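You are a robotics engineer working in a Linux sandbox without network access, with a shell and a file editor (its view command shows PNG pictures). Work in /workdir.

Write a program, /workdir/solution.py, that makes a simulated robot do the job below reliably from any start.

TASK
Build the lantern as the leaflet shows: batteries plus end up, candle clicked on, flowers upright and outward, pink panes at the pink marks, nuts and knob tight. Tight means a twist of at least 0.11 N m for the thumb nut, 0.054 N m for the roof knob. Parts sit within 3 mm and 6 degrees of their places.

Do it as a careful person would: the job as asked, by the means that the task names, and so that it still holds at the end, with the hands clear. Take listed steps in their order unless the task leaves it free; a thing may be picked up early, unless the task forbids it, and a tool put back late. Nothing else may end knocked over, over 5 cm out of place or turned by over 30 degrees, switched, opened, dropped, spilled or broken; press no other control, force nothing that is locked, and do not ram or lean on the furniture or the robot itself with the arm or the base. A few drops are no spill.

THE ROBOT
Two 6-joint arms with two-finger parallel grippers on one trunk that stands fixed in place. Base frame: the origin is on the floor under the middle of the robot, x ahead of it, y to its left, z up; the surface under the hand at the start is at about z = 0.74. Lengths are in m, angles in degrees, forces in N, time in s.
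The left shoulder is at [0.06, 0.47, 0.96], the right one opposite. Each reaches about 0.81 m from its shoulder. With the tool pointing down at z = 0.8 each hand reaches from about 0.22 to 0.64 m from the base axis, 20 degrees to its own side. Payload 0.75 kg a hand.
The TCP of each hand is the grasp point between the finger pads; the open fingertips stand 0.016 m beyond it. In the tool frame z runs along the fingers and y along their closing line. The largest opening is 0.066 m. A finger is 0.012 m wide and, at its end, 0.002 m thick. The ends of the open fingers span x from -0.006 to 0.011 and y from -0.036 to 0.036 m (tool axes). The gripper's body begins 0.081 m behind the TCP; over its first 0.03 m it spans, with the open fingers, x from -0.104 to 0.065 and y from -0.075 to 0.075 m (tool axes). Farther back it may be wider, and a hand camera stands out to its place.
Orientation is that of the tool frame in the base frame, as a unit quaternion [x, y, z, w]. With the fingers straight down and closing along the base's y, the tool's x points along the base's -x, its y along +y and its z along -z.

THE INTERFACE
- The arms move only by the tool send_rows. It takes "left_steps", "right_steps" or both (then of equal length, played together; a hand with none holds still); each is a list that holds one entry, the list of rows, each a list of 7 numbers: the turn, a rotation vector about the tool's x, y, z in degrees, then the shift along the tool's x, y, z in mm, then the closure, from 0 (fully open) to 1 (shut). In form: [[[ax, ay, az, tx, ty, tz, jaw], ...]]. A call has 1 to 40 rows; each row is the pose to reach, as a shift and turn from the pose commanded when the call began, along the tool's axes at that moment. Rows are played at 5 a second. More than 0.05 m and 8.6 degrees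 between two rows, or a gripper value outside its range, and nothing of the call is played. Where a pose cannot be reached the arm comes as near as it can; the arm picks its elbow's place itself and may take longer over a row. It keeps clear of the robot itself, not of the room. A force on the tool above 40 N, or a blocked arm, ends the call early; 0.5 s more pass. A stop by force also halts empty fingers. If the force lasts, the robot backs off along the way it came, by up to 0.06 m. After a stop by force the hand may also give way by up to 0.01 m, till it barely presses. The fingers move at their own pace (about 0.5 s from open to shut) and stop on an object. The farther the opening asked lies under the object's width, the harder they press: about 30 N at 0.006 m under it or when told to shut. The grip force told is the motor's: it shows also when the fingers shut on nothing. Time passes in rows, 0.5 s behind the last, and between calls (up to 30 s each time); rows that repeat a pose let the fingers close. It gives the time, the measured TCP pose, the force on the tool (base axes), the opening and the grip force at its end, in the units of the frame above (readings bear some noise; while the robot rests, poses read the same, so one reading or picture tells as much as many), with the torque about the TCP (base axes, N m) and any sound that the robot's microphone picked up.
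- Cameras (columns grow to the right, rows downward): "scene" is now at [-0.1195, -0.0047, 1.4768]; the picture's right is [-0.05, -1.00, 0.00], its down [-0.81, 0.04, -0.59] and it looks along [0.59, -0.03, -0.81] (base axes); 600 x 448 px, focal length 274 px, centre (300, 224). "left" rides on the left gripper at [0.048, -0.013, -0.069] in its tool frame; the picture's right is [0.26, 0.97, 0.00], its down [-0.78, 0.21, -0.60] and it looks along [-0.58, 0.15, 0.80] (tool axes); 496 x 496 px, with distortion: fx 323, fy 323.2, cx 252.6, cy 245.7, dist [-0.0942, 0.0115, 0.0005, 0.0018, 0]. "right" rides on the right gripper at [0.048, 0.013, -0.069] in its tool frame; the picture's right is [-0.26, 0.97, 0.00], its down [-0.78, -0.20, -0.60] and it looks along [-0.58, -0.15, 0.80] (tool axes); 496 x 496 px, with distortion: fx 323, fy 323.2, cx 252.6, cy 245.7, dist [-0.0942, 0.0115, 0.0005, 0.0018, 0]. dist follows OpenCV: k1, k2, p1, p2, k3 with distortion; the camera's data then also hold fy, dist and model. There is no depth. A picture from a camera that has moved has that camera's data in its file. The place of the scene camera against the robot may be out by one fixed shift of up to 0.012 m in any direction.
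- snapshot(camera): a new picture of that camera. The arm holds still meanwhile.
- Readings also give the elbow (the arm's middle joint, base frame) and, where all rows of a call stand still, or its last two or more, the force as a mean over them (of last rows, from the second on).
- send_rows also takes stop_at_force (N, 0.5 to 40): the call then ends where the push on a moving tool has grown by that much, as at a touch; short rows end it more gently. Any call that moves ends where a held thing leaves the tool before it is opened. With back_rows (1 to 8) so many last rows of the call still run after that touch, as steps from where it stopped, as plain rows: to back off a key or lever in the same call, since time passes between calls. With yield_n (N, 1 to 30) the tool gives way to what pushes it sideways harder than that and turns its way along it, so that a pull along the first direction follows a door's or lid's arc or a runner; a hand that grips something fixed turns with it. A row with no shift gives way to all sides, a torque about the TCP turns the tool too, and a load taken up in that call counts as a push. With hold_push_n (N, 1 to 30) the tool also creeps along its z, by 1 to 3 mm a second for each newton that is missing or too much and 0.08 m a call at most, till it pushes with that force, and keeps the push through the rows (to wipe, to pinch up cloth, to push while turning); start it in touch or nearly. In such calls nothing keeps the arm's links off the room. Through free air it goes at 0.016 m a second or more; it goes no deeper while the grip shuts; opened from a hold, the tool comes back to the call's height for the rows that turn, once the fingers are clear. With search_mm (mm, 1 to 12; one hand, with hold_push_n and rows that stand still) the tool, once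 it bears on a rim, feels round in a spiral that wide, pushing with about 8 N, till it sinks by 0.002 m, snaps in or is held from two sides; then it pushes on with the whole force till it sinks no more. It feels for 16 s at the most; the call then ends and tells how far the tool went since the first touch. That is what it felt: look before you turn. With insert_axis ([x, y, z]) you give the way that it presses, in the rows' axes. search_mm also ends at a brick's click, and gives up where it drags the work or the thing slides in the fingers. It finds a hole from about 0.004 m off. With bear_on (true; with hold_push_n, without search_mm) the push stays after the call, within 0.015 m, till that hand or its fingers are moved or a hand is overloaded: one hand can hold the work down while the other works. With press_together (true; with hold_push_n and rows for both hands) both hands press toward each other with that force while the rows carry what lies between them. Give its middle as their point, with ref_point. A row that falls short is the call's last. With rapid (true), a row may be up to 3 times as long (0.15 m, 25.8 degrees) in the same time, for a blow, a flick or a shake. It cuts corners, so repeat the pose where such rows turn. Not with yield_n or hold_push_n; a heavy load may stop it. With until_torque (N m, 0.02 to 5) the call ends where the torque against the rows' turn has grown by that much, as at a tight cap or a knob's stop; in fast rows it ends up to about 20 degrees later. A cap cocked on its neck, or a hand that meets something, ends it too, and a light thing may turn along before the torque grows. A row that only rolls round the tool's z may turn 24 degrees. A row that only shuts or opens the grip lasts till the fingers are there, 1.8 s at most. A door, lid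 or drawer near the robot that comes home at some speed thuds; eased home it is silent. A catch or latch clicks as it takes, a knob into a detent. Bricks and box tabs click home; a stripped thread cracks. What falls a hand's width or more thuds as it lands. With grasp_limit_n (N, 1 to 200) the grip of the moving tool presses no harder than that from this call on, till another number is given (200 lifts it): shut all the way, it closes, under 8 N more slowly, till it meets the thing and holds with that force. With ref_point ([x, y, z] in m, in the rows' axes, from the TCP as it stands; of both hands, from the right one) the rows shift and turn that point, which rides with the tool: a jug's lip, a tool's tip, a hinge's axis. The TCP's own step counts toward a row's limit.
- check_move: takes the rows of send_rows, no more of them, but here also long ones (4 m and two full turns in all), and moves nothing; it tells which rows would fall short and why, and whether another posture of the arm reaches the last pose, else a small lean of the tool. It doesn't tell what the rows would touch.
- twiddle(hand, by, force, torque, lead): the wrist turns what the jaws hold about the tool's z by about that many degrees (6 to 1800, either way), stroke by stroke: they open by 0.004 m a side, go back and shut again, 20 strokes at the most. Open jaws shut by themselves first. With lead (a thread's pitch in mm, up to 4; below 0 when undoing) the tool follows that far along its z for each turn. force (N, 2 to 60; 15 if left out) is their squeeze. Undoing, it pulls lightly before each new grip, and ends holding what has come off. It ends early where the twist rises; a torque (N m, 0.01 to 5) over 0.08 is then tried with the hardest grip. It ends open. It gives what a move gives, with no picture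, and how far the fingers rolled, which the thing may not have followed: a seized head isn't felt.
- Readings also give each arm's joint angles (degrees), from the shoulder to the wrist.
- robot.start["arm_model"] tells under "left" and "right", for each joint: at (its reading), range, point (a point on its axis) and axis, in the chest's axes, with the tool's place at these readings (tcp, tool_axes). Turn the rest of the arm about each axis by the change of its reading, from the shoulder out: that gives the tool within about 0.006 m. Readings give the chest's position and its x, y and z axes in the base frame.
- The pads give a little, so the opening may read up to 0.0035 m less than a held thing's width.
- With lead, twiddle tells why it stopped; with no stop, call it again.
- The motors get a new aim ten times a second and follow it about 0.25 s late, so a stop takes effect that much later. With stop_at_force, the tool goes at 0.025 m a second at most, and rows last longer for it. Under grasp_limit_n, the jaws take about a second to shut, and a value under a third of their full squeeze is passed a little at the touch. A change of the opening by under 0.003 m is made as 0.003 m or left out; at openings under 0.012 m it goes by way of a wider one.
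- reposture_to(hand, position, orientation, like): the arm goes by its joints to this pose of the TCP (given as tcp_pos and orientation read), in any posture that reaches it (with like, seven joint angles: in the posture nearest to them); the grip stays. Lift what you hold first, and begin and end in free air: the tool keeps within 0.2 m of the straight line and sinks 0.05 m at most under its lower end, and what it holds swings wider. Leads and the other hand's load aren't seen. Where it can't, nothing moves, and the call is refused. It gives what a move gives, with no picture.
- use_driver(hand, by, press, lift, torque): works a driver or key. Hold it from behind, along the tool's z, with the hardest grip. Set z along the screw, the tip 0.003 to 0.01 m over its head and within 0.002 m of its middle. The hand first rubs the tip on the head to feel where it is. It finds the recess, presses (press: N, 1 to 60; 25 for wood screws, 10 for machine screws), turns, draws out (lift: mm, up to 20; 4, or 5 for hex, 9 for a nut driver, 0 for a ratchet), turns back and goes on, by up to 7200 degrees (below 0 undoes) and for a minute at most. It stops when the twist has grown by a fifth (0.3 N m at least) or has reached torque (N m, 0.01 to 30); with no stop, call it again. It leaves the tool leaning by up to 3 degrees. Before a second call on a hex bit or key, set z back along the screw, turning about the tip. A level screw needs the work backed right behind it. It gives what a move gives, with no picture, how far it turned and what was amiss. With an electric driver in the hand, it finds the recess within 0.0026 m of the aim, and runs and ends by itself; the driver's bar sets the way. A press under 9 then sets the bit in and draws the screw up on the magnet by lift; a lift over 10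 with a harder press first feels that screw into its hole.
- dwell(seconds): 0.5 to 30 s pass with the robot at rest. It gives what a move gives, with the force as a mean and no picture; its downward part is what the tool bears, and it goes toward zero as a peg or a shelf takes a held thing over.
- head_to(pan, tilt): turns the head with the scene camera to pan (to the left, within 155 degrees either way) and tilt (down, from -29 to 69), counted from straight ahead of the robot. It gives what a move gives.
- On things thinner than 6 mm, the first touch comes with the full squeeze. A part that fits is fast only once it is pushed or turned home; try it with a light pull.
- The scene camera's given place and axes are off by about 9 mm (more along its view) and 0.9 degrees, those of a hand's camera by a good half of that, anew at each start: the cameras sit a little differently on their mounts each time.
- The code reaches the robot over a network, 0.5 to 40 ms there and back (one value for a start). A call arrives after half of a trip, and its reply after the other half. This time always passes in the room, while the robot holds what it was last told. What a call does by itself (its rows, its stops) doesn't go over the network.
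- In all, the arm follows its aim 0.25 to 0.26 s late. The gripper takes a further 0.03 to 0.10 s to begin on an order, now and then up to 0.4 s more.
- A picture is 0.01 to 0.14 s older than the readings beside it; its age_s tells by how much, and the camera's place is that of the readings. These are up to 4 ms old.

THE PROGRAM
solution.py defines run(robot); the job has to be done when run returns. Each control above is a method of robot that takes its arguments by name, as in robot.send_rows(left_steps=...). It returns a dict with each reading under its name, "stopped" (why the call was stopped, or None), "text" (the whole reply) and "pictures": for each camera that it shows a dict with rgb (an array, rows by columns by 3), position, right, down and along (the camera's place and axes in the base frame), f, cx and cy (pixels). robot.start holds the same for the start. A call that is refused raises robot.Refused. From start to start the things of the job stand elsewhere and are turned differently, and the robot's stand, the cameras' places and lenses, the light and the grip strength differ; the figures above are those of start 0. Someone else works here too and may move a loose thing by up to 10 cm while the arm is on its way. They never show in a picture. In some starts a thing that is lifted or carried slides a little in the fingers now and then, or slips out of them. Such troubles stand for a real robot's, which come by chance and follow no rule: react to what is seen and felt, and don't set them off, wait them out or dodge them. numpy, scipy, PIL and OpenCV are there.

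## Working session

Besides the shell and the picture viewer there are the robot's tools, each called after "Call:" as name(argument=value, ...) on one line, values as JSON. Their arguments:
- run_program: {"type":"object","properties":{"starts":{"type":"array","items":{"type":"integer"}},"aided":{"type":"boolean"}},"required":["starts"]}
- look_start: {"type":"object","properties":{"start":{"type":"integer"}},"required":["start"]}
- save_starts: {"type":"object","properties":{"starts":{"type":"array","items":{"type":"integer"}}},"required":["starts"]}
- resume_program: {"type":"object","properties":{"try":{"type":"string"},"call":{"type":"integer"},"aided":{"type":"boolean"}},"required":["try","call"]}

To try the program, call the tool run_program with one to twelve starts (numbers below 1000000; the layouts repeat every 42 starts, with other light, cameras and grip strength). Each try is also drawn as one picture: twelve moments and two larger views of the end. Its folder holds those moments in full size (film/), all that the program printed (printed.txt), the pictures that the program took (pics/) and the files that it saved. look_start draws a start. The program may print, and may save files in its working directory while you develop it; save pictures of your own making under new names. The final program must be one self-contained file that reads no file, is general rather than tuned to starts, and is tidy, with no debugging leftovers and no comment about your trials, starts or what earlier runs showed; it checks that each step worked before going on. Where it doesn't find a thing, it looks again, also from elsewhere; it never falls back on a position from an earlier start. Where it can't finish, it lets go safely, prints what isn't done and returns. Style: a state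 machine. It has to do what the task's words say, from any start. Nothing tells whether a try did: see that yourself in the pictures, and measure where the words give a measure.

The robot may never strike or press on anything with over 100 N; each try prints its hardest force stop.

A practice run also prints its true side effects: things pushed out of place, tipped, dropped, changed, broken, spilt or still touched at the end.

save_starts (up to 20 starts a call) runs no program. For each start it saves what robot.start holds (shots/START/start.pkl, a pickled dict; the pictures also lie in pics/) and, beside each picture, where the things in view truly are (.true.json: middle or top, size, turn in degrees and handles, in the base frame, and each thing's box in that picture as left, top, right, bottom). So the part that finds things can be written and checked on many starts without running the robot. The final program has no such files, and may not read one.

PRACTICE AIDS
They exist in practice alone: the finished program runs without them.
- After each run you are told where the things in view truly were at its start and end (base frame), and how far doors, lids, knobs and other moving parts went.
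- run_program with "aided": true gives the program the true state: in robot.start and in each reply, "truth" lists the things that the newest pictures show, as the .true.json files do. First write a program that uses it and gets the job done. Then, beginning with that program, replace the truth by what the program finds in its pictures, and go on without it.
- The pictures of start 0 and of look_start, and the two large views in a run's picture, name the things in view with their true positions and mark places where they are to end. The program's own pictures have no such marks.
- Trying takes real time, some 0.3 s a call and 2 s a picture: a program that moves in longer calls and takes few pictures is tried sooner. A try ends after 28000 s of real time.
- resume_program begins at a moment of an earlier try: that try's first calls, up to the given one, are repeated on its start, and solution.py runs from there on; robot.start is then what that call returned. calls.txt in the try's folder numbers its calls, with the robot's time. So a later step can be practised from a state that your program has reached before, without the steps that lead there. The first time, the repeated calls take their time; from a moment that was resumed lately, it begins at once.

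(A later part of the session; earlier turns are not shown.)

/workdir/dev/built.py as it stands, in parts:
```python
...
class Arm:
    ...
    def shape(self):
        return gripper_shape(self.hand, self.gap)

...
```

```bash
cd /workdir; ls runs/046_start195 | grep -E "fit13[0-4]|look13[0-4]"; ls runs/046_start200 | grep -E "fit14[4-8]|look14[4-8]"; cat dev/t_k2.py; cat dev/t_k5.py; cat dev/t_k6.py; cat dev/harness.py
```

```text
fit1308_281.jpg
fit1312_282.jpg
fit1320_283.jpg
fit1320_284.jpg
fit1327_285.jpg
fit1327_286.jpg
fit1336_287.jpg
fit1336_288.jpg
fit1336_289.jpg
fit1336_290.jpg
fit1336_291.jpg
fit1336_292.jpg
fit1344_293.jpg
fit1344_294.jpg
fit1344_295.jpg
fit1344_296.jpg
fit1344_297.jpg
fit1344_298.jpg
fit1344_299.jpg
fit1344_300.jpg
fit1344_301.jpg
fit1344_302.jpg
fit1344_303.jpg
fit1344_304.jpg
look1305r.pkl
look1308r.pkl
look1312r.pkl
look1320r.pkl
look1325l.pkl
look1327r.pkl
look1335l.pkl
look1336r.pkl
look1341l.pkl
look1344l.pkl
fit1451_264.jpg
fit1455_265.jpg
fit1460_266.jpg
fit1460_267.jpg
fit1467_268.jpg
fit1467_269.jpg
fit1478_270.jpg
fit1478_271.jpg
fit1478_272.jpg
fit1478_273.jpg
fit1478_274.jpg
fit1478_275.jpg
fit1486_276.jpg
fit1486_277.jpg
fit1486_278.jpg
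fit1486_279.jpg
fit1486_280.jpg
fit1486_281.jpg
fit1486_282.jpg
fit1486_283.jpg
fit1486_284.jpg
fit1486_285.jpg
fit1486_286.jpg
fit1486_287.jpg
look1442r.pkl
look1448r.pkl
look1451r.pkl
look1455r.pkl
look1460r.pkl
look1465l.pkl
look1467r.pkl
look1477l.pkl
look1478r.pkl
look1483l.pkl
look1486l.pkl
from harness import *
rows=[]
for run,ck,looks in (('045_start145',1760,(1757,1760)),('045_start145',2047,(2044,2047)),('045_start145',2339,(2336,2339))):
    b=load_state(f'{rundir(run)}/ck{ck}.pkl',None); T=b.part.pose
    ps=[]
    for n in looks:
        eyes,arm,p=load_look(run,n); ps.append(eyes.look(arm,p))
    print(show(offset(T,np.eye(4))),[ (angle_between(p.camera[:3,3]-T[:3,3],UP)/DEG, length(p.camera[:3,3]-T[:3,3])) for p in ps])
    rows.append(np.hstack(crops(ps,KNOB.shape,T,22,400,g=.7,dots=False)+crops(ps,KNOB.shape,T,22,400,g=.7)))
cv2.imwrite('/workdir/v/k2.png',np.vstack(rows)[...,::-1])
from harness import *
import re,os
out=[]
for d in sorted(glob.glob('/workdir/runs/04[45]_start*')):
    txt=open(d+'/printed.txt').read(); run=os.path.basename(d)
    for m in re.finditer(r'\[(\d+)\] inspect (roof knob|thumb nut)\n  seen [^\n]*\n\[(\d+)\] plan',txt):
        a,z=int(m[1]),int(m[3])
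        looks=sorted(n for n in (int(os.path.basename(f)[4:8]) for f in glob.glob(d+'/look*.pkl')) if a<n<=z)
        b=load_state(f'{d}/ck{z}.pkl',None); T=b.part.pose
        if T is None: continue
        ps=[]
        for n in looks:
            eyes,arm,p=load_look(run,n); ps.append(eyes.look(arm,p).cut())
        things=[(BASE.shape,b.cell.base.pose)]
        out.append((run,z,m[2],T,ps))
        if 'knob' in m[2]: print(run,z,len(ps),T[:3,3],T[2,2].round(2))
        for p in ps: p.hands=[(gripper_shape(h,66),M) for h,M in zip(HANDS,[t[1] for t in p.hands[1::2]])]
pickle.dump(out,open('/workdir/v/brass.pkl','wb')); print(len(out))
from harness import *
import s58_find
data=pickle.load(open('/workdir/v/brass.pkl','rb'))
which=sys.argv[1]
for run,z,name,T,ps in data:
    if which not in name: continue
    b=load_state(f'{rundir(run)}/ck{z}.pkl',None)
    kind=b.part.kind; point=b.part.middle
    print(run,z,end=' ')
    s=b.finder.identify((NUT,KNOB),point,ps,[b.part],[Sighting(kind,T,spread(2,4),0.04)])
    if s: print('       ->',s.kind.name,s.pose[:3,3],s.pose[2,2].round(2),round(s.merit,2),s.likely)
import sys; sys.path.insert(0,'/workdir/src')
from s80_job import *
import pickle,time
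np.set_printoptions(precision=2,suppress=True,linewidth=200)
KINDS={'battery holder':HOLDER,'battery':BATTERY,'corner post':POST,'pink flower pane':PANES[0],'blue flower pane':PANES[1],'top frame':FRAME,'lantern roof':ROOF,'candle':CANDLE,'thumb nut':NUT,'roof knob':KNOB}
def kit_of(truth):
    fr=[t for t in truth if t['name']=='top frame'][0]['centre']; return np.array([fr[0]*1e3+90,fr[1]*1e3-300,751.])
def true_pose(t,kit):
    R=rot_z(t['yaw']*DEG+np.pi/2)
    if t['tilt']>60: R=R@rot_y(np.pi/2)
    return pose(np.array(t['centre'])*1e3-kit-R[:,2]*t['size'][2]*500,R)
def P(t,kit): return Part(KINDS[t['name']],true_pose(t,kit))
from show import sheet,gam
def overlay(p,C,group,hide=(),s=2,col=(255,0,0),im=None,g=0.65,rad=12):
    if im is None: im=cv2.resize(gam(p.rgb,g),None,fx=s,fy=s,interpolation=cv2.INTER_CUBIC)
    for shape,T in group:
        Pts,D=Fit([(p,C,list(hide))],[(shape,np.eye(4))]).visible(T,3000)[0]
        for u in p.project(apply(inverse(C)@T,Pts)): cv2.circle(im,tuple(np.int32((u*s+(s-1)/2)*16)),rad,col,-1,16,4)
    return im
import json
def shot(n):
    st=pickle.load(open(f'/workdir/shots/{n}/start.pkl','rb')); T={}
    for c in('scene','left','right'):
        for t in json.load(open(f'/workdir/shots/{n}/pics/000_{c}.true.json'))['things']: T[t['name'],tuple(t['centre'])]=t
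    return st,list(T.values())
class Rb: pass
class Proxy:
    """Counts and logs the calls."""
    def __init__(s,robot,n=0): s.r,s.n,s.start,s.Refused,s.truth,s.log=robot,n,robot.start,robot.Refused,{},[]
    def __getattr__(s,name):
        f=getattr(s.r,name)
        def g(**k):
            r=f(**k); s.n+=1
            if r.get('truth'): s.truth=r['truth']
            if name=='check_move':
                if 'short' in r['text']: print('   ?? call',s.n,r['text'][:10],r['text'][r['text'].find('(row'):][:90])
            elif name!='snapshot':
                s.log.append((s.n,name,{a:b for a,b in r.items() if a not in('pictures','truth')},k))
                if r.get('stopped'): print('   !! call',s.n,'stopped:',r['stopped'])
                for l in r['text'].split('\n'):
                    if 'out of reach' in l or 'sound' in l.lower() or 'heard' in l.lower(): print('   !! call',s.n,l)
            return r
        return g
class Keep(pickle.Pickler):
    def persistent_id(s,o):
        if isinstance(o,Proxy): return 'robot'
        for n,k in KINDS.items():
            if o is k: return 'k'+n
            if o is k.shape: return 's'+n
        if o is BASE: return 'B'
        if o is STAND: return 'T'
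        if o is STAND.shape: return 't'
        if o is BASE.shape: return 'b'
        if isinstance(o,dict) and 'pictures' in o and 'text' in o: return 'reply'
def save_state(name,obj):
    with open(name,'wb') as f: Keep(f).dump(obj)
def load_state(name,robot):
    class U(pickle.Unpickler):
        def persistent_load(s,i): return robot if i=='robot' else STAND if i=='T' else STAND.shape if i=='t' else BASE if i=='B' else BASE.shape if i=='b' else {} if i=='reply' else KINDS[i[1:]] if i[0]=='k' else KINDS[i[1:]].shape
    o=U(open(name,'rb')).load()
    e=o.eyes if isinstance(o,Builder) else o[0] if isinstance(o,tuple) and isinstance(o[0],Eyes) else None
    if e and not hasattr(e,'misses'):
        e.misses=0; e.cell.home=np.zeros(3); e.cell.leaflet=e.cell.fixed[3:]
        if isinstance(o,Builder):
            o.planner.failed=[]
            for g in o.goals: g.tried=False
    return o
COUNT=[0]
def dump_fit(pictures,T,part,tag,n):
    """Saves crops of the pictures with the fitted outline."""
    ims=[]
    for p in pictures:
        Q=apply(inverse(p.camera),apply(T,part.kind.middle)); uv=p.project(Q); r=min(260,max(35,length(part.shape.skin-part.kind.middle).max()*1.3)*p.focal[0]/max(Q[2],20)); px=400; s=px/(2*r)
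        uv=np.clip(uv,min(r,248),max(496-r,248)) if p.size[0]>400 else uv
        M=np.array([[s,0,px/2-s*uv[0]],[0,s,px/2-s*uv[1]]]); im=cv2.warpAffine(gam(p.rgb,.6),M,(px,px),flags=cv2.INTER_CUBIC)
        Pts,D=Fit([(p,p.camera,p.hands)],[(part.shape,np.eye(4))]).visible(T,500)[0]
        for u in p.project(apply(inverse(p.camera)@T,Pts)): cv2.circle(im,tuple(np.int32((M@[*u,1])*16)),12,(255,0,0),-1,16,4)
        cv2.putText(im,f'c{n} {tag}',(4,16),0,.5,(0,255,0),1); ims.append(im)
    if ims: cv2.imwrite(f'fit{n:04d}_{COUNT[0]:03d}.jpg',np.hstack(ims)[...,::-1]); COUNT[0]+=1
def instrument():
    """Saves the state before every look, and an overlay of every fit."""
    look,measure=Eyes.look,Eyes.measure
    def look2(self,arm,picture=None):
        picture=picture or self.cell.snapshot(arm.hand)
        d=dict(rgb=cv2.imencode('.png',picture.rgb)[1],f=picture.focal[0],fy=picture.focal[1],cx=picture.centre[0],cy=picture.centre[1],dist=picture.dist,position=picture.told[:3,3]/1000,right=picture.told[:3,0],down=picture.told[:3,1],along=picture.told[:3,2])
        save_state(f'look{self.cell.robot.n:04d}{arm.hand[0]}.pkl',(self,arm,d))
        return look(self,arm,picture)
    def measure2(self,part,pictures,*a,**k):
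        m=measure(self,part,pictures,*a,**k); dump_fit(pictures,m.pose,part,f'{m.share:.2f}',self.cell.robot.n); return m
    Eyes.look,Eyes.measure=look2,measure2
    identify=Finder.identify
    def identify2(self,kinds,point,pictures,without=(),hints=()):
        s=identify(self,kinds,point,pictures,without,hints)
        if s: dump_fit([v[0] for v in self.views(point,s.kind.radius,pictures,without)],s.pose,Part(s.kind,s.pose),f'id {s.edges:.2f} {s.colour:.2f}',self.cell.robot.n)
        return s
    Finder.identify=identify2
import glob
def rundir(r): return sorted(glob.glob(f'/workdir/runs/{r}') or glob.glob(f'/workdir/runs/{r}*'))[-1]
def load_look(run,n):
    eyes,arm,d=load_state(glob.glob(f'{rundir(run)}/look{n:04d}?.pkl')[0],None); d['rgb']=cv2.imdecode(d['rgb'],1); return eyes,arm,Picture(d)
def fitdims(make,x,views,T,cov,steps=(.7,.3,.15),slack=(0.3,0)):
    x=np.array(x,float); vs=[(p,p.camera,getattr(p,'hide',[])) for p in views]; T0=T
    def score(x,T):
        m=Fit(vs,[(make(*x),np.eye(4))],slack).refine(T,T0,cov,(2,1.6,1.6)); return m.share,m.pose,m.shares
    T=Fit(vs,[(make(*x),np.eye(4))],slack).solve(T,cov,8).pose
    best,T,sh=score(x,T)
    for st in steps:
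        for rep in range(3):
            better=False
            for i in range(len(x)):
                for d in(st,-st,2*st,-2*st):
                    y=x.copy(); y[i]+=d; s,T2,s2=score(y,T)
                    if s>best+1e-4: best,x,T,sh=s,y,T2,s2; better=True; break
            if not better: break
    print('dims',x.round(2),'share',sh,'pose',T[:3,3],T[:3,2]); return x,T
def crops(views,shape,T,half,px=500,g=.7,mid=(0,0,8),dots=True):
    ims=[]
    for p in views:
        Q=apply(inverse(p.camera),apply(T,mid)); uv=p.project(Q); r=half*p.focal[0]/Q[2]; s=px/2/r
        M=np.array([[s,0,px/2-s*uv[0]],[0,s,px/2-s*uv[1]]]); im=cv2.warpAffine(gam(p.rgb,g),M,(px,px),flags=cv2.INTER_CUBIC)
        Pts,D=Fit([(p,p.camera,getattr(p,'hide',[]))],[(shape,np.eye(4))]).visible(T,3000)[0]
        for u in p.project(apply(inverse(p.camera)@T,Pts)) if dots else (): cv2.circle(im,tuple(np.int32((M@[*u,1])*16)),14,(255,0,0),-1,16,4)
        ims.append(im)
    return ims
SURV=[0,1,2,3,7,11,16,22,27,33,38,41]
def survey(n,run='036'):
    d=pickle.load(open(f'/workdir/runs/{run}_start{n}/survey.pkl','rb')); rb=Rb(); rb.start=d['start']
    cell=Cell(rb); sc=Picture(d['scene']); find_kit(sc); cell.lay_out(d['kit'],find_leaflet(sc)); return d,cell,Eyes(cell)
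def set_view(cell,o):
    for a,q,g in zip(cell.arms,o['q'],o['gap']): a.q,a.aim,a.gap=q,q,g
    data=dict(o['data']); data['rgb']=cv2.imdecode(data['rgb'],1)
    return cell.arms[HANDS.index(o['hand'])],Picture(data)
def surv(n):
    d,cell,eyes,pics=load_state(f'/workdir/v/surv{n}.pkl',None); out=[]
    for o,C,hands,shares,mat in pics:
        arm,p=set_view(cell,o); p.camera,p.hands,p.shares,p.mat=C,hands,shares,mat; out.append(p.cut())
    for a in cell.arms: a.q=a.aim=cell.rest_posture(a)
    kit=kit_of(d['truth']); return d,cell,eyes,out,[P(t,kit) for t in d['truth'] if t['name'] in KINDS]

def dev_run(robot,resume=None,until=None):
    """Runs the builder with logging and a checkpoint at each choose."""
    robot=Proxy(robot,resume[1] if resume else 0); instrument(); t0=time.time()
    b=load_state(f'{rundir(resume[0])}/ck{resume[1]}.pkl',robot) if resume else Builder(robot)
    for name in ('choose','plan','screw','verify','search'):
        def wrapped(self,f=getattr(Builder,name),name=name):
            self.resume_at=name; save_state(f'ck{robot.n}.pkl',self)
            if name=='choose':
                note('  time',int(time.time()-t0),'cpu',int(time.process_time()))
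                if until is not None and 19-len(self.goals)>=until: return self.finish
            return f(self)
        wrapped.__name__=name; setattr(Builder,name,wrapped)
    try: b.run(getattr(b,b.resume_at) if resume else b.locate_kit)
    finally: pickle.dump(robot.log,open('log.pkl','wb'))
    import resource; print('calls',robot.n,'time',int(time.time()-t0),'cpu',int(time.process_time()),'MB',resource.getrusage(0).ru_maxrss//1024,'goals left',len(b.goals))

def solids_overlay(p,C,things,s=2,g=.6,col=(255,0,0)):
    im=cv2.resize(gam(p.rgb,g),None,fx=s,fy=s,interpolation=cv2.INTER_CUBIC)
    for shape,T in things:
        Q=apply(inverse(C)@T,shape.skin); Q=Q[p.inside(Q)]
        for u in p.project(Q): cv2.circle(im,tuple(np.int32((u*s+(s-1)/2)*16)),14,col,-1,16,4)
    return im
def view(run,n,s=1.6):
    eyes,arm,p=load_look(run,n); cell=eyes.cell; p=eyes.look(arm,p)
    return solids_overlay(p,p.camera,[t for a in cell.arms for t in cell.burden(a)[1:]]+[(cell.base.shape,cell.base.pose)],s)
```

```bash
cd /workdir; cat src/s25_parts.py src/s30_vision.py
```

```text
from s20_shape import *


# ---------------------------------------------------------------- the grippers and the kit

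FINGERTIP = 15.7
WIDEST = 66.0
MAT_HEIGHT = 751.0
TABLE, WALL = -11.0, -650.0
DECK = 21.6
POCKET = DECK - 6
ROD_TOP = 152.8
RODS = [(50.0, 50.0), (50.0, -50.0), (-50.0, 50.0), (-50.0, -50.0)]
STANDS = [(5.0, -180.0), (5.0, -310.0), (75.0, -180.0), (75.0, -310.0)]
MAT = (-205.0, 115.0, -390.0, 390.0)
BORE = 9.5
THREAD_PITCH = 1.0
PAD = np.array([3.3, 0, 9.5])
GRIPPERS = {}


def gripper_shape(hand, gap):
    """The gripper's solids in the tool's frame."""
    key = hand, round(gap * 5) / 5
    if key not in GRIPPERS:
        if len(GRIPPERS) > 80:
            GRIPPERS.clear()
        shape = GRIPPERS[key] = Shape()
        for side in (-1, 1):
            def finger(points):
                return (np.array(points, float) + (0, key[1] / 2, 0)) * (1, side, 1)
            shape.solid(finger([(x, y, FINGERTIP) for x in (-1.7, 8.3) for y in (0, 1.8)]
                               + [(x, y, -51) for x in (-26, 21.5) for y in (6.6, 31)]))
            shape.solid(finger(np.vstack([cuboid((-28, 23), (6.6, 31), (-51, -56)), cuboid((-17, 17), (2, 28), (-82,))])), 7)
        side = -1 if hand == "left" else 1
        shape.solid(np.vstack([cuboid((-16, 16), (-75, 75), (-81, -102)), cuboid((-37,), (-25, 25), (-89, -102)),
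                               cuboid((28,), (-32, 32), (-95, -102))]), 7)
        shape.solid(cuboid((-39, 16), (-26, 26), (-133, -102)), 10)
        shape.solid(np.vstack([ring(0, 0, z, 38, 8) for z in (-133, -215)]), 12)
        shape.solid([(x, y, z) for x, z in ((-104, -93), (-120, -118), (-85, -137), (-39, -130), (-39, -113)) for y in (-26, 26)], 8)
        shape.solid([(x, side * y, z) for x, z in ((16, -88), (46, -69), (65, -80), (65, -90), (50, -102), (16, -102))
                     for y in (0, 27)], 8)
    return GRIPPERS[key]


def finger_edges(gap):
    """The edges of the fingers that their own camera sees."""
    shape = Shape()
    a, b, c, apex = (-1.62, -0.08, 15.6), (8.2, 0.04, 15.8), (8.2, 1.71, 15.8), (1.9, 1.86, -1.84)
    for side in (-1, 1):
        for ends in ((a, b), (a, (-20.14, 5.06, -36.1)), (b, (18.09, 5.55, -36.1)), (c, (18.51, 24.72, -36.1)),
                     (apex, (8.63, 5.32, -36.1)), (apex, (-10.28, 5.17, -36.1))):
            shape.line(*(np.array(ends) + (0, gap / 2, 0)) * (1, side, 1))
    return shape


def forearm_shape():
    shape = Shape()
    shape.solid(cuboid((0, FOREARM), (-34, 34), (-28, 28)), 15)
    return shape


def base_shape():
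    """The lantern's base with its pockets, pink marks and rods."""
    shape = Shape(3.0)
    shape.box(0, 0, 0, DECK, 150, 150)
    shape.loop(square(0, 0, DECK, 25, 43))
    for side in (-1, 1):
        shape.loop(square(side * 67, 0, DECK + 0.2, 10, 50))
    for x, y in RODS:
        shape.loop(square(x, y, DECK, 23.4, 23.4))
        shape.barrel(x, y, DECK, ROD_TOP - 1.5, 2.95, rims=(False, False))
        shape.circle(x, y, ROD_TOP, 1.9)
    return shape


def racks_shape():
    """What is fixed to the mat, and the mat's outline."""
    shape = Shape(2.5)
    shape.box(-150, 0, 0, 13.5, 30, 84)
    for side in (-1, 1):
        shape.circle(-150, side * 25, 13.5, 7.7)
        shape.box(-90, 300 + side * 51.5, 0, 14, 94, 17, edges=False)
    for x, y in STANDS:
        shape.box(x, y, 0, 15.5, 21, 69.5, edges=False)
    shape.step = 6.0
    shape.loop(square((MAT[0] + MAT[1]) / 2, (MAT[2] + MAT[3]) / 2, 0, MAT[1] - MAT[0], MAT[3] - MAT[2]))
    return shape


def stand_shape():
    """Two bars with a slot for a pane between them."""
    shape = Shape(2.0)
    for side in (-1, 1):
        shape.box(side * 6.5, 0, 0, 16, 8.7, 70.3)
    return shape


def ground_shape():
    shape = Shape()
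    shape.solid(cuboid(MAT[:2], MAT[2:], (TABLE, 0)), 1e3)
    shape.solid(cuboid((-500, 500), (WALL, 900), (TABLE - 200, TABLE)), 1e4)
    return shape


def leaflet_shape():
    """A board that leans back from its foot, and the room behind it."""
    shape = Shape(8.0)
    face = [(0, -212, TABLE), (0, 212, TABLE), (145, 212, 255), (145, -212, 255)]
    shape.solid(face + [(200, y, TABLE) for y in (-212, 212)], 20)
    shape.loop(np.array(face, float))
    return shape


def holder_shape():
    shape = Shape(1.5, "dark")
    shape.box(0, 0, 0, 6, 21.5, 40.5)
    shape.barrel(0, 0, 6, 9, 27, outline=False)
    shape.box(0, 0, 9, 45.8, 21.8, 40.8)
    for y in (-BORE, BORE):
        shape.circle(0, y, 45.8, 7.8)
    return shape


def battery_shape():
    shape = Shape(1.2, "navy")
    shape.barrel(0, 0, 0, 35, 7)
    shape.colour = "silver"
    shape.barrel(0, 0, 35, 49, 7, rims=(False, True))
    return shape


def candle_shape():
    shape = Shape(2.0, "cream")
    shape.barrel(0, 0, 0, 63.3, 27)
    shape.barrel(0, 0, 63.3, 66, 27, 23.7, rims=(False, True), outline=False)
    shape.colour = "amber"
    shape.barrel(0, 0, 71, 85, 4.4, 0.8, rims=(False, False))
    return shape


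def post_shape():
    shape = Shape(2.0, "dark")
    shape.box(0, 0, 0, 120, 22, 22, edges=False)
    outline = np.vstack([apply(pose(R=rot_z(k * np.pi / 2)), [(11, -11, 0), (11, -2.4, 0), (6, -2.4, 0), (6, 2.4, 0), (11, 2.4, 0)])
                         for k in range(4)])
    for z in (0, 120):
        shape.loop(outline + (0, 0, z))
        shape.circle(0, 0, z, 3.6)
    shape.step = 4.0
    for corner in outline[::5]:
        shape.line(corner, corner + (0, 0, 120))
    return shape


def pane_shape(colour):
    """The flowers, and the band of grass under them, are on the face toward -x."""
    shape = Shape(3.0, colour)
    shape.box(0, 0, 0, 113, 3, 87)
    shape.line((-1.5, -43.5, 12), (-1.5, 43.5, 12))
    return shape


def frame_shape():
    shape = Shape(3.0, "brown")
    for k, outline in itertools.product(range(4), ([(36, -15), (36, 15), (66, 15), (66, -15)], [(36, 15), (15, 36), (15, 66), (66, 66), (66, 15)])):
        shape.solid(apply(pose(R=rot_z(k * np.pi / 2)), [(x, y, z) for x, y in outline for z in (0, 6)]), 8)
    for z in (0, 6):
        shape.loop(square(0, 0, z, 132, 132))
        shape.circle(0, 0, z, 36)
        for x, y in RODS:
            shape.circle(x, y, z, 3.6)
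    return shape


def nut_shape():
    shape = Shape(1.2, "brass")
    shape.barrel(0, 0, 0, 3, 6.4, rims=(True, False))
    shape.barrel(0, 0, 3, 12, 11.3)
    for z in (0, 12):
        shape.circle(0, 0, z, 3.15)
    return shape


def roof_shape():
    shape = Shape(2.0, "dark")
    shape.barrel(0, 0, 0, 5.6, 35, rims=(True, False), outline=False)
    shape.barrel(0, 0, 5.6, 7.8, 46, outline=False)
    shape.barrel(0, 0, 7.8, 27.8, 46, 13.7, rims=(False, False))
    shape.barrel(0, 0, 27.8, 46, 13.7)
    shape.barrel(0, 0, 46, 54, 2.9, rims=(False, False))
    return shape


def knob_shape():
    """Either way up it has much the same outline; the dark bore tells its underside from its dome."""
    shape = Shape(1.2, "brass")
    shape.barrel(0, 0, 0, 3, 7)
    shape.barrel(0, 0, 3, 13, 12.8, 12.5)
    for z0, z1, r0, r1 in ((13, 15.3, 11, 9.6), (15.3, 17.3, 9.6, 5.6), (17.3, 18, 5.6, 1.5)):
        shape.barrel(0, 0, z0, z1, r0, r1, rims=(False, False))
    shape.circle(0, 0, 0, 3)
    shape.spot(0, "unlit", -600)
    shape.spot(18, "lit", 600)
    return shape


class Kind:
    """A kind of part: its shape, how often it repeats about its z axis, the ways it rests and the ways to hold it.

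    Each way to rest is a tilt, in degrees, after a turn about the part's axis.
    """

    def __init__(self, name, shape, turns, middle, rests=((0, 0),)):
        self.name, self.shape, self.turns, self.middle = name, shape, turns, np.array([0, 0, middle])
        self.rests = [rot_y(tilt * DEG) @ rot_z(turn * DEG) for tilt, turn in rests]
        self.colours = list(dict.fromkeys(patch[0] for patch in shape.patches))
        self.radius = length(shape.skin - self.middle).max()
        self.tools, self.widths, self.costs = np.zeros((0, 4, 4)), np.zeros(0), np.zeros(0)
        low = shape.skin[shape.skin[:, 2] < 0.1]
        self.foot = low[[np.argmax(low @ (np.cos(a), np.sin(a), 0)) for a in (np.arange(4) + 0.4) * np.pi / 2]].astype(float)

    def hold(self, width, points, pitches, heading=0, cost=0.0, short=0.0, roll=0):
        """Adds the grips that have the pads at one of the points, or short of it, and leave the rest of the part alone."""
        k, pitch, roll = combinations(range(len(points)), np.array(pitches) * DEG, np.array([roll, roll + 180]) * DEG)
        R = aimed(heading * DEG, pitch, roll)
        tools = pose(np.array(points)[k] - R @ (PAD + short * UP), R)
        tools = tools[clearance(gripper_shape("left", width + 6), tools, [(self.shape, np.eye(4))], 3.0) > 1.5]
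        lever_arm = length(apply(tools, PAD)[:, 0, :2])
        self.tools = np.vstack([self.tools, tools])
        self.widths = np.r_[self.widths, np.full(len(tools), width)]
        self.costs = np.r_[self.costs, cost + 0.01 * lever_arm]
        return self

    def variants(self, T):
        """The poses that look the same as T; for a round part the first has its y axis level."""
        first = np.arctan2(T[2, 1], T[2, 0]) if self.turns > 4 and T[2, 2] < 0.999 else 0
        return T @ pose(R=rot_z(first + np.arange(self.turns) * 2 * np.pi / self.turns))


def on_axis(*heights):
    return [(0, 0, z) for z in heights]


ROUND = 24
ANY_WAY = (0, 0), (90, 0), (180, 0)
FOREARM_SHAPE = forearm_shape()
BASE = Kind("base", base_shape(), 2, 11)
STAND = Kind("stand", stand_shape(), 2, 8)
HOLDER = (Kind("battery holder", holder_shape(), 2, 23, ((0, 0), (113, 0), (100, 90), (180, 0)))
          .hold(21.8, [(0, y, z) for y in (0, -12) for z in (30, 39)], range(-30, 91, 10), 90)
          .hold(40.8, on_axis(30, 39), range(0, 91, 10), 0).hold(54, on_axis(7.5), range(120, 181, 20), 90, 3))
BATTERY = (Kind("battery", battery_shape(), ROUND, 25, ANY_WAY).hold(14, on_axis(42), range(0, 141, 10), short=1)
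           .hold(14, on_axis(25), range(30, 151, 10), cost=0.3, short=1.5).hold(14, on_axis(8), range(45, 181, 15), cost=0.5, short=1)
           .hold(49, on_axis(24.5), [90], cost=6, short=1, roll=90))
CANDLE = (Kind("candle", candle_shape(), ROUND, 35, ANY_WAY[:2]).hold(54, on_axis(52, 40), range(0, 131, 10))
          .hold(54, on_axis(15), range(90, 181, 15), cost=0.5))
POST = (Kind("corner post", post_shape(), 4, 60, ANY_WAY[:2]).hold(22, on_axis(108, 90), range(0, 101, 10))
        .hold(31, on_axis(108, 90), range(20, 101, 10), 45, 1.0).hold(22, on_axis(60, 25), range(45, 136, 15), cost=0.3))
PANES = [Kind(f"{colour} pane", pane_shape(colour), 1, 56, ())
         .hold(3, [(0, y, 95) for y in (-26, -13, 0, 13, 26)], range(-90, 91, 10), 90)
         .hold(3, [(0, y, 103) for y in (-30, 0, 30)], range(-90, 91, 10), 90, 2)
         .hold(3, [(0, y, z) for y in (-26, 26) for z in (75, 45)], range(-105, 106, 15), 90, 0.3) for colour in ("pink", "blue")]
FRAME = Kind("top frame", frame_shape(), 4, 3).hold(30, [(-51, 0, 3)], range(-50, 51, 10), 90)
NUT = (Kind("thumb nut", nut_shape(), ROUND, 7, ANY_WAY).hold(22.6, on_axis(10), range(0, 61, 10))
       .hold(22.6, on_axis(7), range(75, 181, 15), cost=0.5).hold(12, on_axis(6), [90], cost=4, short=1, roll=90))
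ROOF = Kind("roof", roof_shape(), ROUND, 15, ((0, 0), (130, 0))).hold(27.4, on_axis(39), range(0, 71, 10)).hold(27.4, on_axis(40), (80, 90, 100), cost=3)
KNOB = (Kind("roof knob", knob_shape(), ROUND, 9, ANY_WAY).hold(25.4, on_axis(10), range(0, 61, 10))
        .hold(25.4, on_axis(7.5), range(75, 181, 15), cost=0.5).hold(18, on_axis(9), [90], cost=4, roll=90))


class Part:
    """One loose part: where it was last seen (None if lost), and whether it has been built in."""

    def __init__(self, kind, T):
        self.kind, self.shape, self.pose = kind, kind.shape, T
        self.built = kind is BASE

    @property
    def middle(self):
        return apply(self.pose, self.kind.middle)


def racked_parts():
    """The parts that come in their own stands on the mat."""
    return ([Part(POST, pose((65, 150 + 60 * k, 0))) for k in range(4)] + [Part(FRAME, pose((-90, 300, 14)))]
            + [Part(kind, pose((x + 0.4, y, 0), rot_y(-2.4 * DEG))) for kind, (x, y) in zip(PANES * 2, STANDS)])
from s25_parts import *


# ---------------------------------------------------------------- pictures and edge fitting

COLOURS = {
    "dark": ((-5, 0.035, -0.07), (-0.3, 0.26, 0.03)), "silver": ((-0.6, 0.06, -0.04), (1, 0.3, 0.04)),
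    "navy": ((-2, -2, -0.04), (0.2, -0.25, 0.3)), "cream": ((-0.7, 0.24, 0.005), (1, 0.42, 0.08)),
    "brass": ((-3, 0.72, 0.11), (1, 4, 1.5)), "brown": ((-2, 0.3, -0.08), (-0.1, 0.65, 0.005)),
    "amber": ((-2, 0.6, 0.03), (1, 3, 0.8)), "pink": ((-1.5, 0.15, -0.5), (1, 0.8, -0.07)), "blue": ((-1, -0.8, -0.04), (1, -0.06, 0.08)),
    "unlit": ((-9, -9, -9), (-1.4, 9, 9)), "lit": ((-1.4, -9, -9), (9, 9, 9))}


def likeness(rgb, mat, colour):
    """From 0 to 1: how well the brightness, warmth and greenness of pixels, against the mat's, keep to a colour's bounds."""
    tone = np.log((rgb + 4) / (mat + 4)) @ np.array([[1 / 3, 1, -0.5], [1 / 3, 0, 1], [1 / 3, -1, -0.5]])
    low, high = COLOURS[colour]
    return np.clip(0.5 + np.minimum(tone - low, high - tone) / (0.3, 0.06, 0.03), 0, 1).min(-1)


class Picture:
    """One camera picture with its lens, and the edge maps that fits are scored on.

    A look adds the camera's true pose, the hands' shapes, the mat's colour and the shares of the landmarks found.
    """

    def __init__(self, data):
        self.rgb = np.ascontiguousarray(data["rgb"])
        self.size = np.array(self.rgb.shape[1::-1])
        self.focal = np.array([data["f"], data.get("fy", data["f"])], float)
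        self.centre = np.array([data["cx"], data["cy"]], float)
        self.dist = np.array(data.get("dist", np.zeros(5)), float)
        u, _, vt = np.linalg.svd(np.array([data["right"], data["down"], data["along"]]).T)
        self.told = pose(1000 * np.array(data["position"]), u @ vt)
        self.camera, self.hands, self.mat, self.shares = self.told, [], None, {}
        self.maps = {}
        self.grain = float(np.median(np.abs(self.slopes[0][::2, ::2])))

    @cached_property
    def smooth(self):
        return cv2.GaussianBlur(self.rgb.astype(np.float32), (0, 0), 0.7)

    @cached_property
    def slopes(self):
        return [cv2.Sobel(self.smooth, -1, i, 1 - i, ksize=3) / 8 for i in (1, 0)]

    @cached_property
    def floor(self):
        """The slope from which an edge begins to count."""
        return 1.0 + 1.5 * self.grain + 0.012 * cv2.blur(self.smooth.mean(2), (5, 5))

    def cut(self, points=None):
        """A copy without the maps, of the whole picture or of the piece that shows the points."""
        piece = copy.copy(self)
        piece.maps = {}
        for name in ("smooth", "slopes", "floor"):
            piece.__dict__.pop(name, None)
        if points is not None:
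            uv = self.pixels(points)
            low = np.clip(uv.min(0) - 20, 0, self.size - 40).astype(int)
            high = np.clip(uv.max(0) + 20, low + 40, self.size).astype(int)
            piece.rgb, piece.size, piece.centre = self.rgb[low[1]:high[1], low[0]:high[0]], high - low, self.centre - low
        return piece

    def pixels(self, points):
        return self.project(apply(inverse(self.camera), points))

    def colours(self, points):
        uv = np.clip(np.rint(self.pixels(points)).astype(int), 0, self.size - 1)
        return cv2.blur(self.rgb, (3, 3))[uv[:, 1], uv[:, 0]].astype(float)

    def shows(self, points, things, slack=-1.0):
        """Which of the points are in the picture, and not behind the hands or the things."""
        k = np.flatnonzero(self.inside(apply(inverse(self.camera), points)))
        for shape, T in self.hands + things:
            back = inverse(T)
            k = k[~shape.hides(apply(back, self.camera[:3, 3]), apply(back, points[k]), slack)]
        return np.isin(np.arange(len(points)), k)

    def project(self, Q):
        """Pixels of points given in the camera's frame."""
        z = np.maximum(Q[..., 2], 1.0)
        x, y = Q[..., 0] / z, Q[..., 1] / z
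        k1, k2, p1, p2, k3 = self.dist
        r2 = np.minimum(x * x + y * y, 2.5)
        g = 1 + r2 * (k1 + r2 * (k2 + r2 * k3))
        return self.centre + self.focal * np.stack([x * g + 2 * p1 * x * y + p2 * (r2 + 2 * x * x),
                                                    y * g + p1 * (r2 + 2 * y * y) + 2 * p2 * x * y], -1)

    def inside(self, Q, margin=3):
        uv = self.project(Q)
        return (Q[..., 2] > 15) & (uv > margin).all(-1) & (uv < self.size - 1 - margin).all(-1)

    def sample(self, image, uv):
        uv = np.asarray(uv, np.float32)
        return cv2.remap(image, uv[..., 0], uv[..., 1], cv2.INTER_LINEAR, borderMode=cv2.BORDER_REPLICATE)

    def edge_map(self, reach):
        """For 8 directions: how well an edge of that direction passes within reach pixels."""
        if 0 not in self.maps:
            maps, (gx, gy) = [], self.slopes
            for a in np.arange(8) * np.pi / 8:
                c, s = np.float32(np.cos(a)), np.float32(np.sin(a))
                across, along = (np.sqrt((g * g).mean(2)) for g in (gx * c + gy * s, gy * c - gx * s))
                m = np.maximum(across - 1.2 * along, 0) / self.floor
                maps.append(m * m / (1 + m * m))
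            self.maps[0] = np.uint8(255 * np.array(maps))
        if reach not in self.maps:
            disc = cv2.getStructuringElement(cv2.MORPH_ELLIPSE, (2 * reach + 1,) * 2)
            wide = [cv2.GaussianBlur(cv2.dilate(m, disc), (0, 0), 0.3 + 0.6 * reach) for m in self.maps[0]]
            self.maps[reach] = np.int8([0.5 * m - 0.3 * cv2.blur(m, (8 * reach + 9,) * 2) for m in wide])
        return self.maps[reach]

    def find_edges(self, uv, normal, reach):
        """The offset along each normal to the best edge nearby, and that edge's weight."""
        steps = np.arange(-np.ceil(reach) - 1, np.ceil(reach) + 1.25, 0.5)
        tangent = normal @ [[0, 1], [-1, 0]]
        at = uv[:, None] + steps[None, :, None] * normal[:, None]
        gx, gy = (sum(self.sample(g, at + k * tangent[:, None]) for k in (-1.2, 0, 1.2)) / 3 for g in self.slopes)
        across = np.sqrt(((gx * normal[:, None, :1] + gy * normal[:, None, 1:]) ** 2).mean(2))
        along = np.sqrt(((gx * tangent[:, None, :1] + gy * tangent[:, None, 1:]) ** 2).mean(2))
        strength = np.maximum(across - 1.2 * along, 0)[:, 1:-1] / self.sample(self.floor, at)[:, 1:-1]
        before, here, after = across[:, :-2], across[:, 1:-1], across[:, 2:]
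        weight = np.where((here >= before) & (here > after), strength ** 2 / (1 + strength ** 2), 0)
        merit = weight * (1 + strength) ** 0.3 * np.exp(-0.5 * (steps[1:-1] / (0.6 * reach)) ** 2)
        i, k = np.arange(len(uv)), merit.argmax(1)
        fine = 0.25 * (before[i, k] - after[i, k]) / np.minimum(before[i, k] - 2 * here[i, k] + after[i, k], -1e-6)
        return steps[1:-1][k] + np.clip(fine, -0.25, 0.25), weight[i, k]


class Match:
    """A fitted pose, the information behind it, and the share of the expected edges that was found, in all and per view."""

    def __init__(self, T, info, found, counts, surprise=0.0):
        self.pose, self.info, self.count = T, info, counts.sum()
        self.shares = (found / np.maximum(counts, 1))[counts >= 15]
        self.share = self.shares.mean() if len(self.shares) and self.count >= 25 else 0.0
        self.merit = self.share - 0.002 * surprise


class Fit:
    """Fits the pose of a rigid group of shapes to the edges of one or more pictures.

    views: (picture, camera pose, [(shape, pose) that may hide the group]) in one common frame.
    group: [(shape, pose in the group's frame)].
    slack: by how much each view may be off sideways, and by what share of its distance along the line of sight.
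    """

    def __init__(self, views, group, slack=(0.0, 0.0)):
        self.views, self.group, self.slack = views, group, slack

    def visible(self, T, limit=900):
        """For each view the edge samples in sight: points and tangents in the group's frame."""
        found = []
        for picture, camera, others in self.views:
            M = inverse(camera) @ T
            eye = inverse(M)[:3, 3]
            parts = [(A, *shape.edges_from(apply(inverse(A), eye))) for shape, A in self.group]
            P = np.vstack([apply(A, p) for A, p, _ in parts])
            D = np.vstack([d @ A[:3, :3].T for A, _, d in parts])
            sight = P - eye
            span = np.linalg.norm(np.cross(unit(sight), D), axis=1)
            keep = np.flatnonzero(picture.inside(apply(M, P)) & (span > 0.2))
            if len(keep) > 3 * limit:
                keep = keep[np.linspace(0, len(keep) - 1, 3 * limit).astype(int)]
            for shape, A in self.group:
                keep = keep[~shape.hides(apply(inverse(A), eye), apply(inverse(A), P[keep]))]
            for shape, A in others:
                B = inverse(A) @ T
                keep = keep[~shape.hides(apply(B, eye), apply(B, P[keep] - 1.5 * unit(sight[keep])), -0.6)]
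            if len(keep) > limit:
                keep = keep[np.linspace(0, len(keep) - 1, limit).astype(int)]
            found.append((P[keep], D[keep]))
        return found

    def linearise(self, T, seen, errors):
        """For each view, off by its error: pixels, edge normals and d(pixel)/d(nudge of T)."""
        out = []
        for (picture, camera, _), (P, D), error in zip(self.views, seen, errors):
            R = camera[:3, :3]
            arm = P @ T[:3, :3].T
            Q = (arm + T[:3, 3] + error - camera[:3, 3]) @ R
            uv = picture.project(Q)
            slope = np.stack([(picture.project(Q + 0.01 * R[k]) - uv) / 0.01 for k in range(3)], -1)
            tangent = unit(np.einsum("nij,nj->ni", slope, D @ T[:3, :3].T))
            out.append((uv, tangent @ [[0, 1], [-1, 0]], np.concatenate([slope, np.cross(arm[:, None], slope)], -1)))
        return out

    def search(self, T, cov, keep, budget):
        """Poses within about 2.5 sigma of T where many edges of the right direction lie."""
        lines = self.linearise(T, self.visible(T, 160), np.zeros((len(self.views), 3)))
        if sum(len(uv) for uv, _, _ in lines) < 12:
            return [T], 1.0
        values, vectors = np.linalg.eigh(cov)
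        root = vectors * np.sqrt(np.maximum(values, 0))
        effect = np.vstack([np.einsum("ni,nij->nj", n, J) for _, n, J in lines]) @ root
        _, sizes, axes = np.linalg.svd(effect / np.sqrt(len(effect)), full_matrices=False)
        step = 1.3
        while np.prod(2 * np.floor(2.5 * sizes / step) + 1) > 2 * budget:
            step *= 1.15
        counts = np.floor(2.5 * sizes / step).astype(int)
        if not counts.any():
            return [T], 1.0
        grid = np.array(list(itertools.product(*[np.arange(-c, c + 1) * step / (s + 1e-9) for c, s in zip(counts, sizes)])))
        grid = grid[(grid ** 2).sum(1) < 10]
        moves = grid @ axes @ root.T
        score = -0.004 * (grid ** 2).sum(1)
        for (picture, _, _), (uv, normal, J) in zip(self.views, lines):
            if len(uv):
                at = np.rint(uv + (moves @ J.reshape(-1, 6).T).reshape(len(moves), -1, 2)).astype(int)
                at = np.clip(at, 0, picture.size - 1)
                direction = np.rint(np.arctan2(normal[:, 1], normal[:, 0]) * 8 / np.pi).astype(int) % 8
                score += picture.edge_map(int(np.clip(round(0.6 * step), 1, 4)))[direction, at[..., 1], at[..., 0]].sum(1) / (127 * len(effect))
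        best = []
        while len(best) < keep and score.max() > -1:
            k = score.argmax()
            best.append(nudged(T, moves[k]))
            score[np.linalg.norm((grid - grid[k]) * sizes, axis=1) < 2.1 * step] = -2
        return best, step

    def refine(self, T, prior, cov, reaches):
        """Moves T onto the edges nearby, looking so many pixels far in each round."""
        m = len(self.views)
        sights = np.array([T[:3, 3] - camera[:3, 3] for _, camera, _ in self.views])
        roots = self.slack[0] * np.eye(3) + self.slack[1] * sights[:, :, None] * unit(sights)[:, None]
        stiffness, errors = block_diag(np.linalg.inv(cov), np.eye(3 * m)), np.zeros(3 * m)
        for n, reach in enumerate(reaches):
            if n % 3 == 0:
                seen = self.visible(T)
                counts = np.array([len(P) for P, _ in seen])
                if counts.sum() < 12:
                    return Match(T, np.zeros((6, 6)), np.zeros(m), counts)
            rows = []
            for v, (uv, normal, J) in enumerate(self.linearise(T, seen, np.einsum("vij,vj->vi", roots, errors.reshape(m, 3)))):
                if len(uv):
                    A = np.zeros((len(uv), 6 + 3 * m))
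                    A[:, :6] = np.einsum("ni,nij->nj", normal, J)
                    A[:, 6 + 3 * v:9 + 3 * v] = A[:, :3] @ roots[v]
                    rows.append((A, *self.views[v][0].find_edges(uv, normal, reach)))
            A, gap, weight = (np.concatenate(part) for part in zip(*rows))
            trust = np.repeat(240 / np.maximum(counts, 60), counts)
            x, away = np.zeros(6 + 3 * m), np.r_[offset(T, prior), errors]
            for _ in range(4):
                w = trust * weight / (1 + ((gap - A @ x) / (0.3 * reach)) ** 2) ** 2
                info = (A.T * w) @ A
                x = np.linalg.solve(info + stiffness, (A.T * w) @ gap - stiffness @ away)
            T, errors = nudged(T, x[:6]), errors + x[6:]
        found = np.bincount(np.repeat(range(m), counts), weight * np.exp(-0.5 * ((gap - A @ x) / 0.7) ** 2), m)
        info = info[:6, :6] - info[:6, 6:] @ np.linalg.solve(info[6:, 6:] + np.eye(3 * m), info[6:, :6])
        away = np.r_[offset(T, prior), errors]
        return Match(T, info, found, counts, away @ stiffness @ away)

    def rough(self, prior, cov, keep, budget=2500):
        """The best match round the prior, not yet refined to the end."""
        starts, step = self.search(prior, cov, keep, budget)
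        starts = [(T, step) for T in starts] + [(prior, 1.0)] * (keep > 1)
        return max((self.refine(T, prior, cov, (max(3, 1.5 * far), max(3, far), 2.5)) for T, far in starts), key=lambda match: match.merit)

    def finish(self, T, prior, cov):
        return self.refine(T, prior, cov, (2.5, 2, 2, 1.6, 1.6))

    def solve(self, prior, cov, keep=4):
        return self.finish(self.rough(prior, cov, keep).pose, prior, cov)
```

```bash
cd /workdir; python -c "
import cv2,numpy as np
def row(fs):
    ims=[cv2.imread(f) for f in fs]
    return np.hstack(ims)
A='runs/046_start195/';B='runs/046_start200/'
r1=row([A+'fit1308_281.jpg',A+'fit1312_282.jpg',A+'fit1320_283.jpg'])
r2=row([A+'fit1327_285.jpg',A+'fit1344_294.jpg'])
r3=row([B+'fit1451_264.jpg',B+'fit1455_265.jpg',B+'fit1460_266.jpg'])
r4=row([B+'fit1467_268.jpg',B+'fit1486_277.jpg'])
rs=[r1,r2,r3,r4]; w=max(r.shape[1] for r in rs)
cv2.imwrite('v/a.png',np.vstack([np.pad(r,((0,0),(0,w-r.shape[1]),(0,0))) for r in rs]))
print(w)
"
```

```text
1600
```

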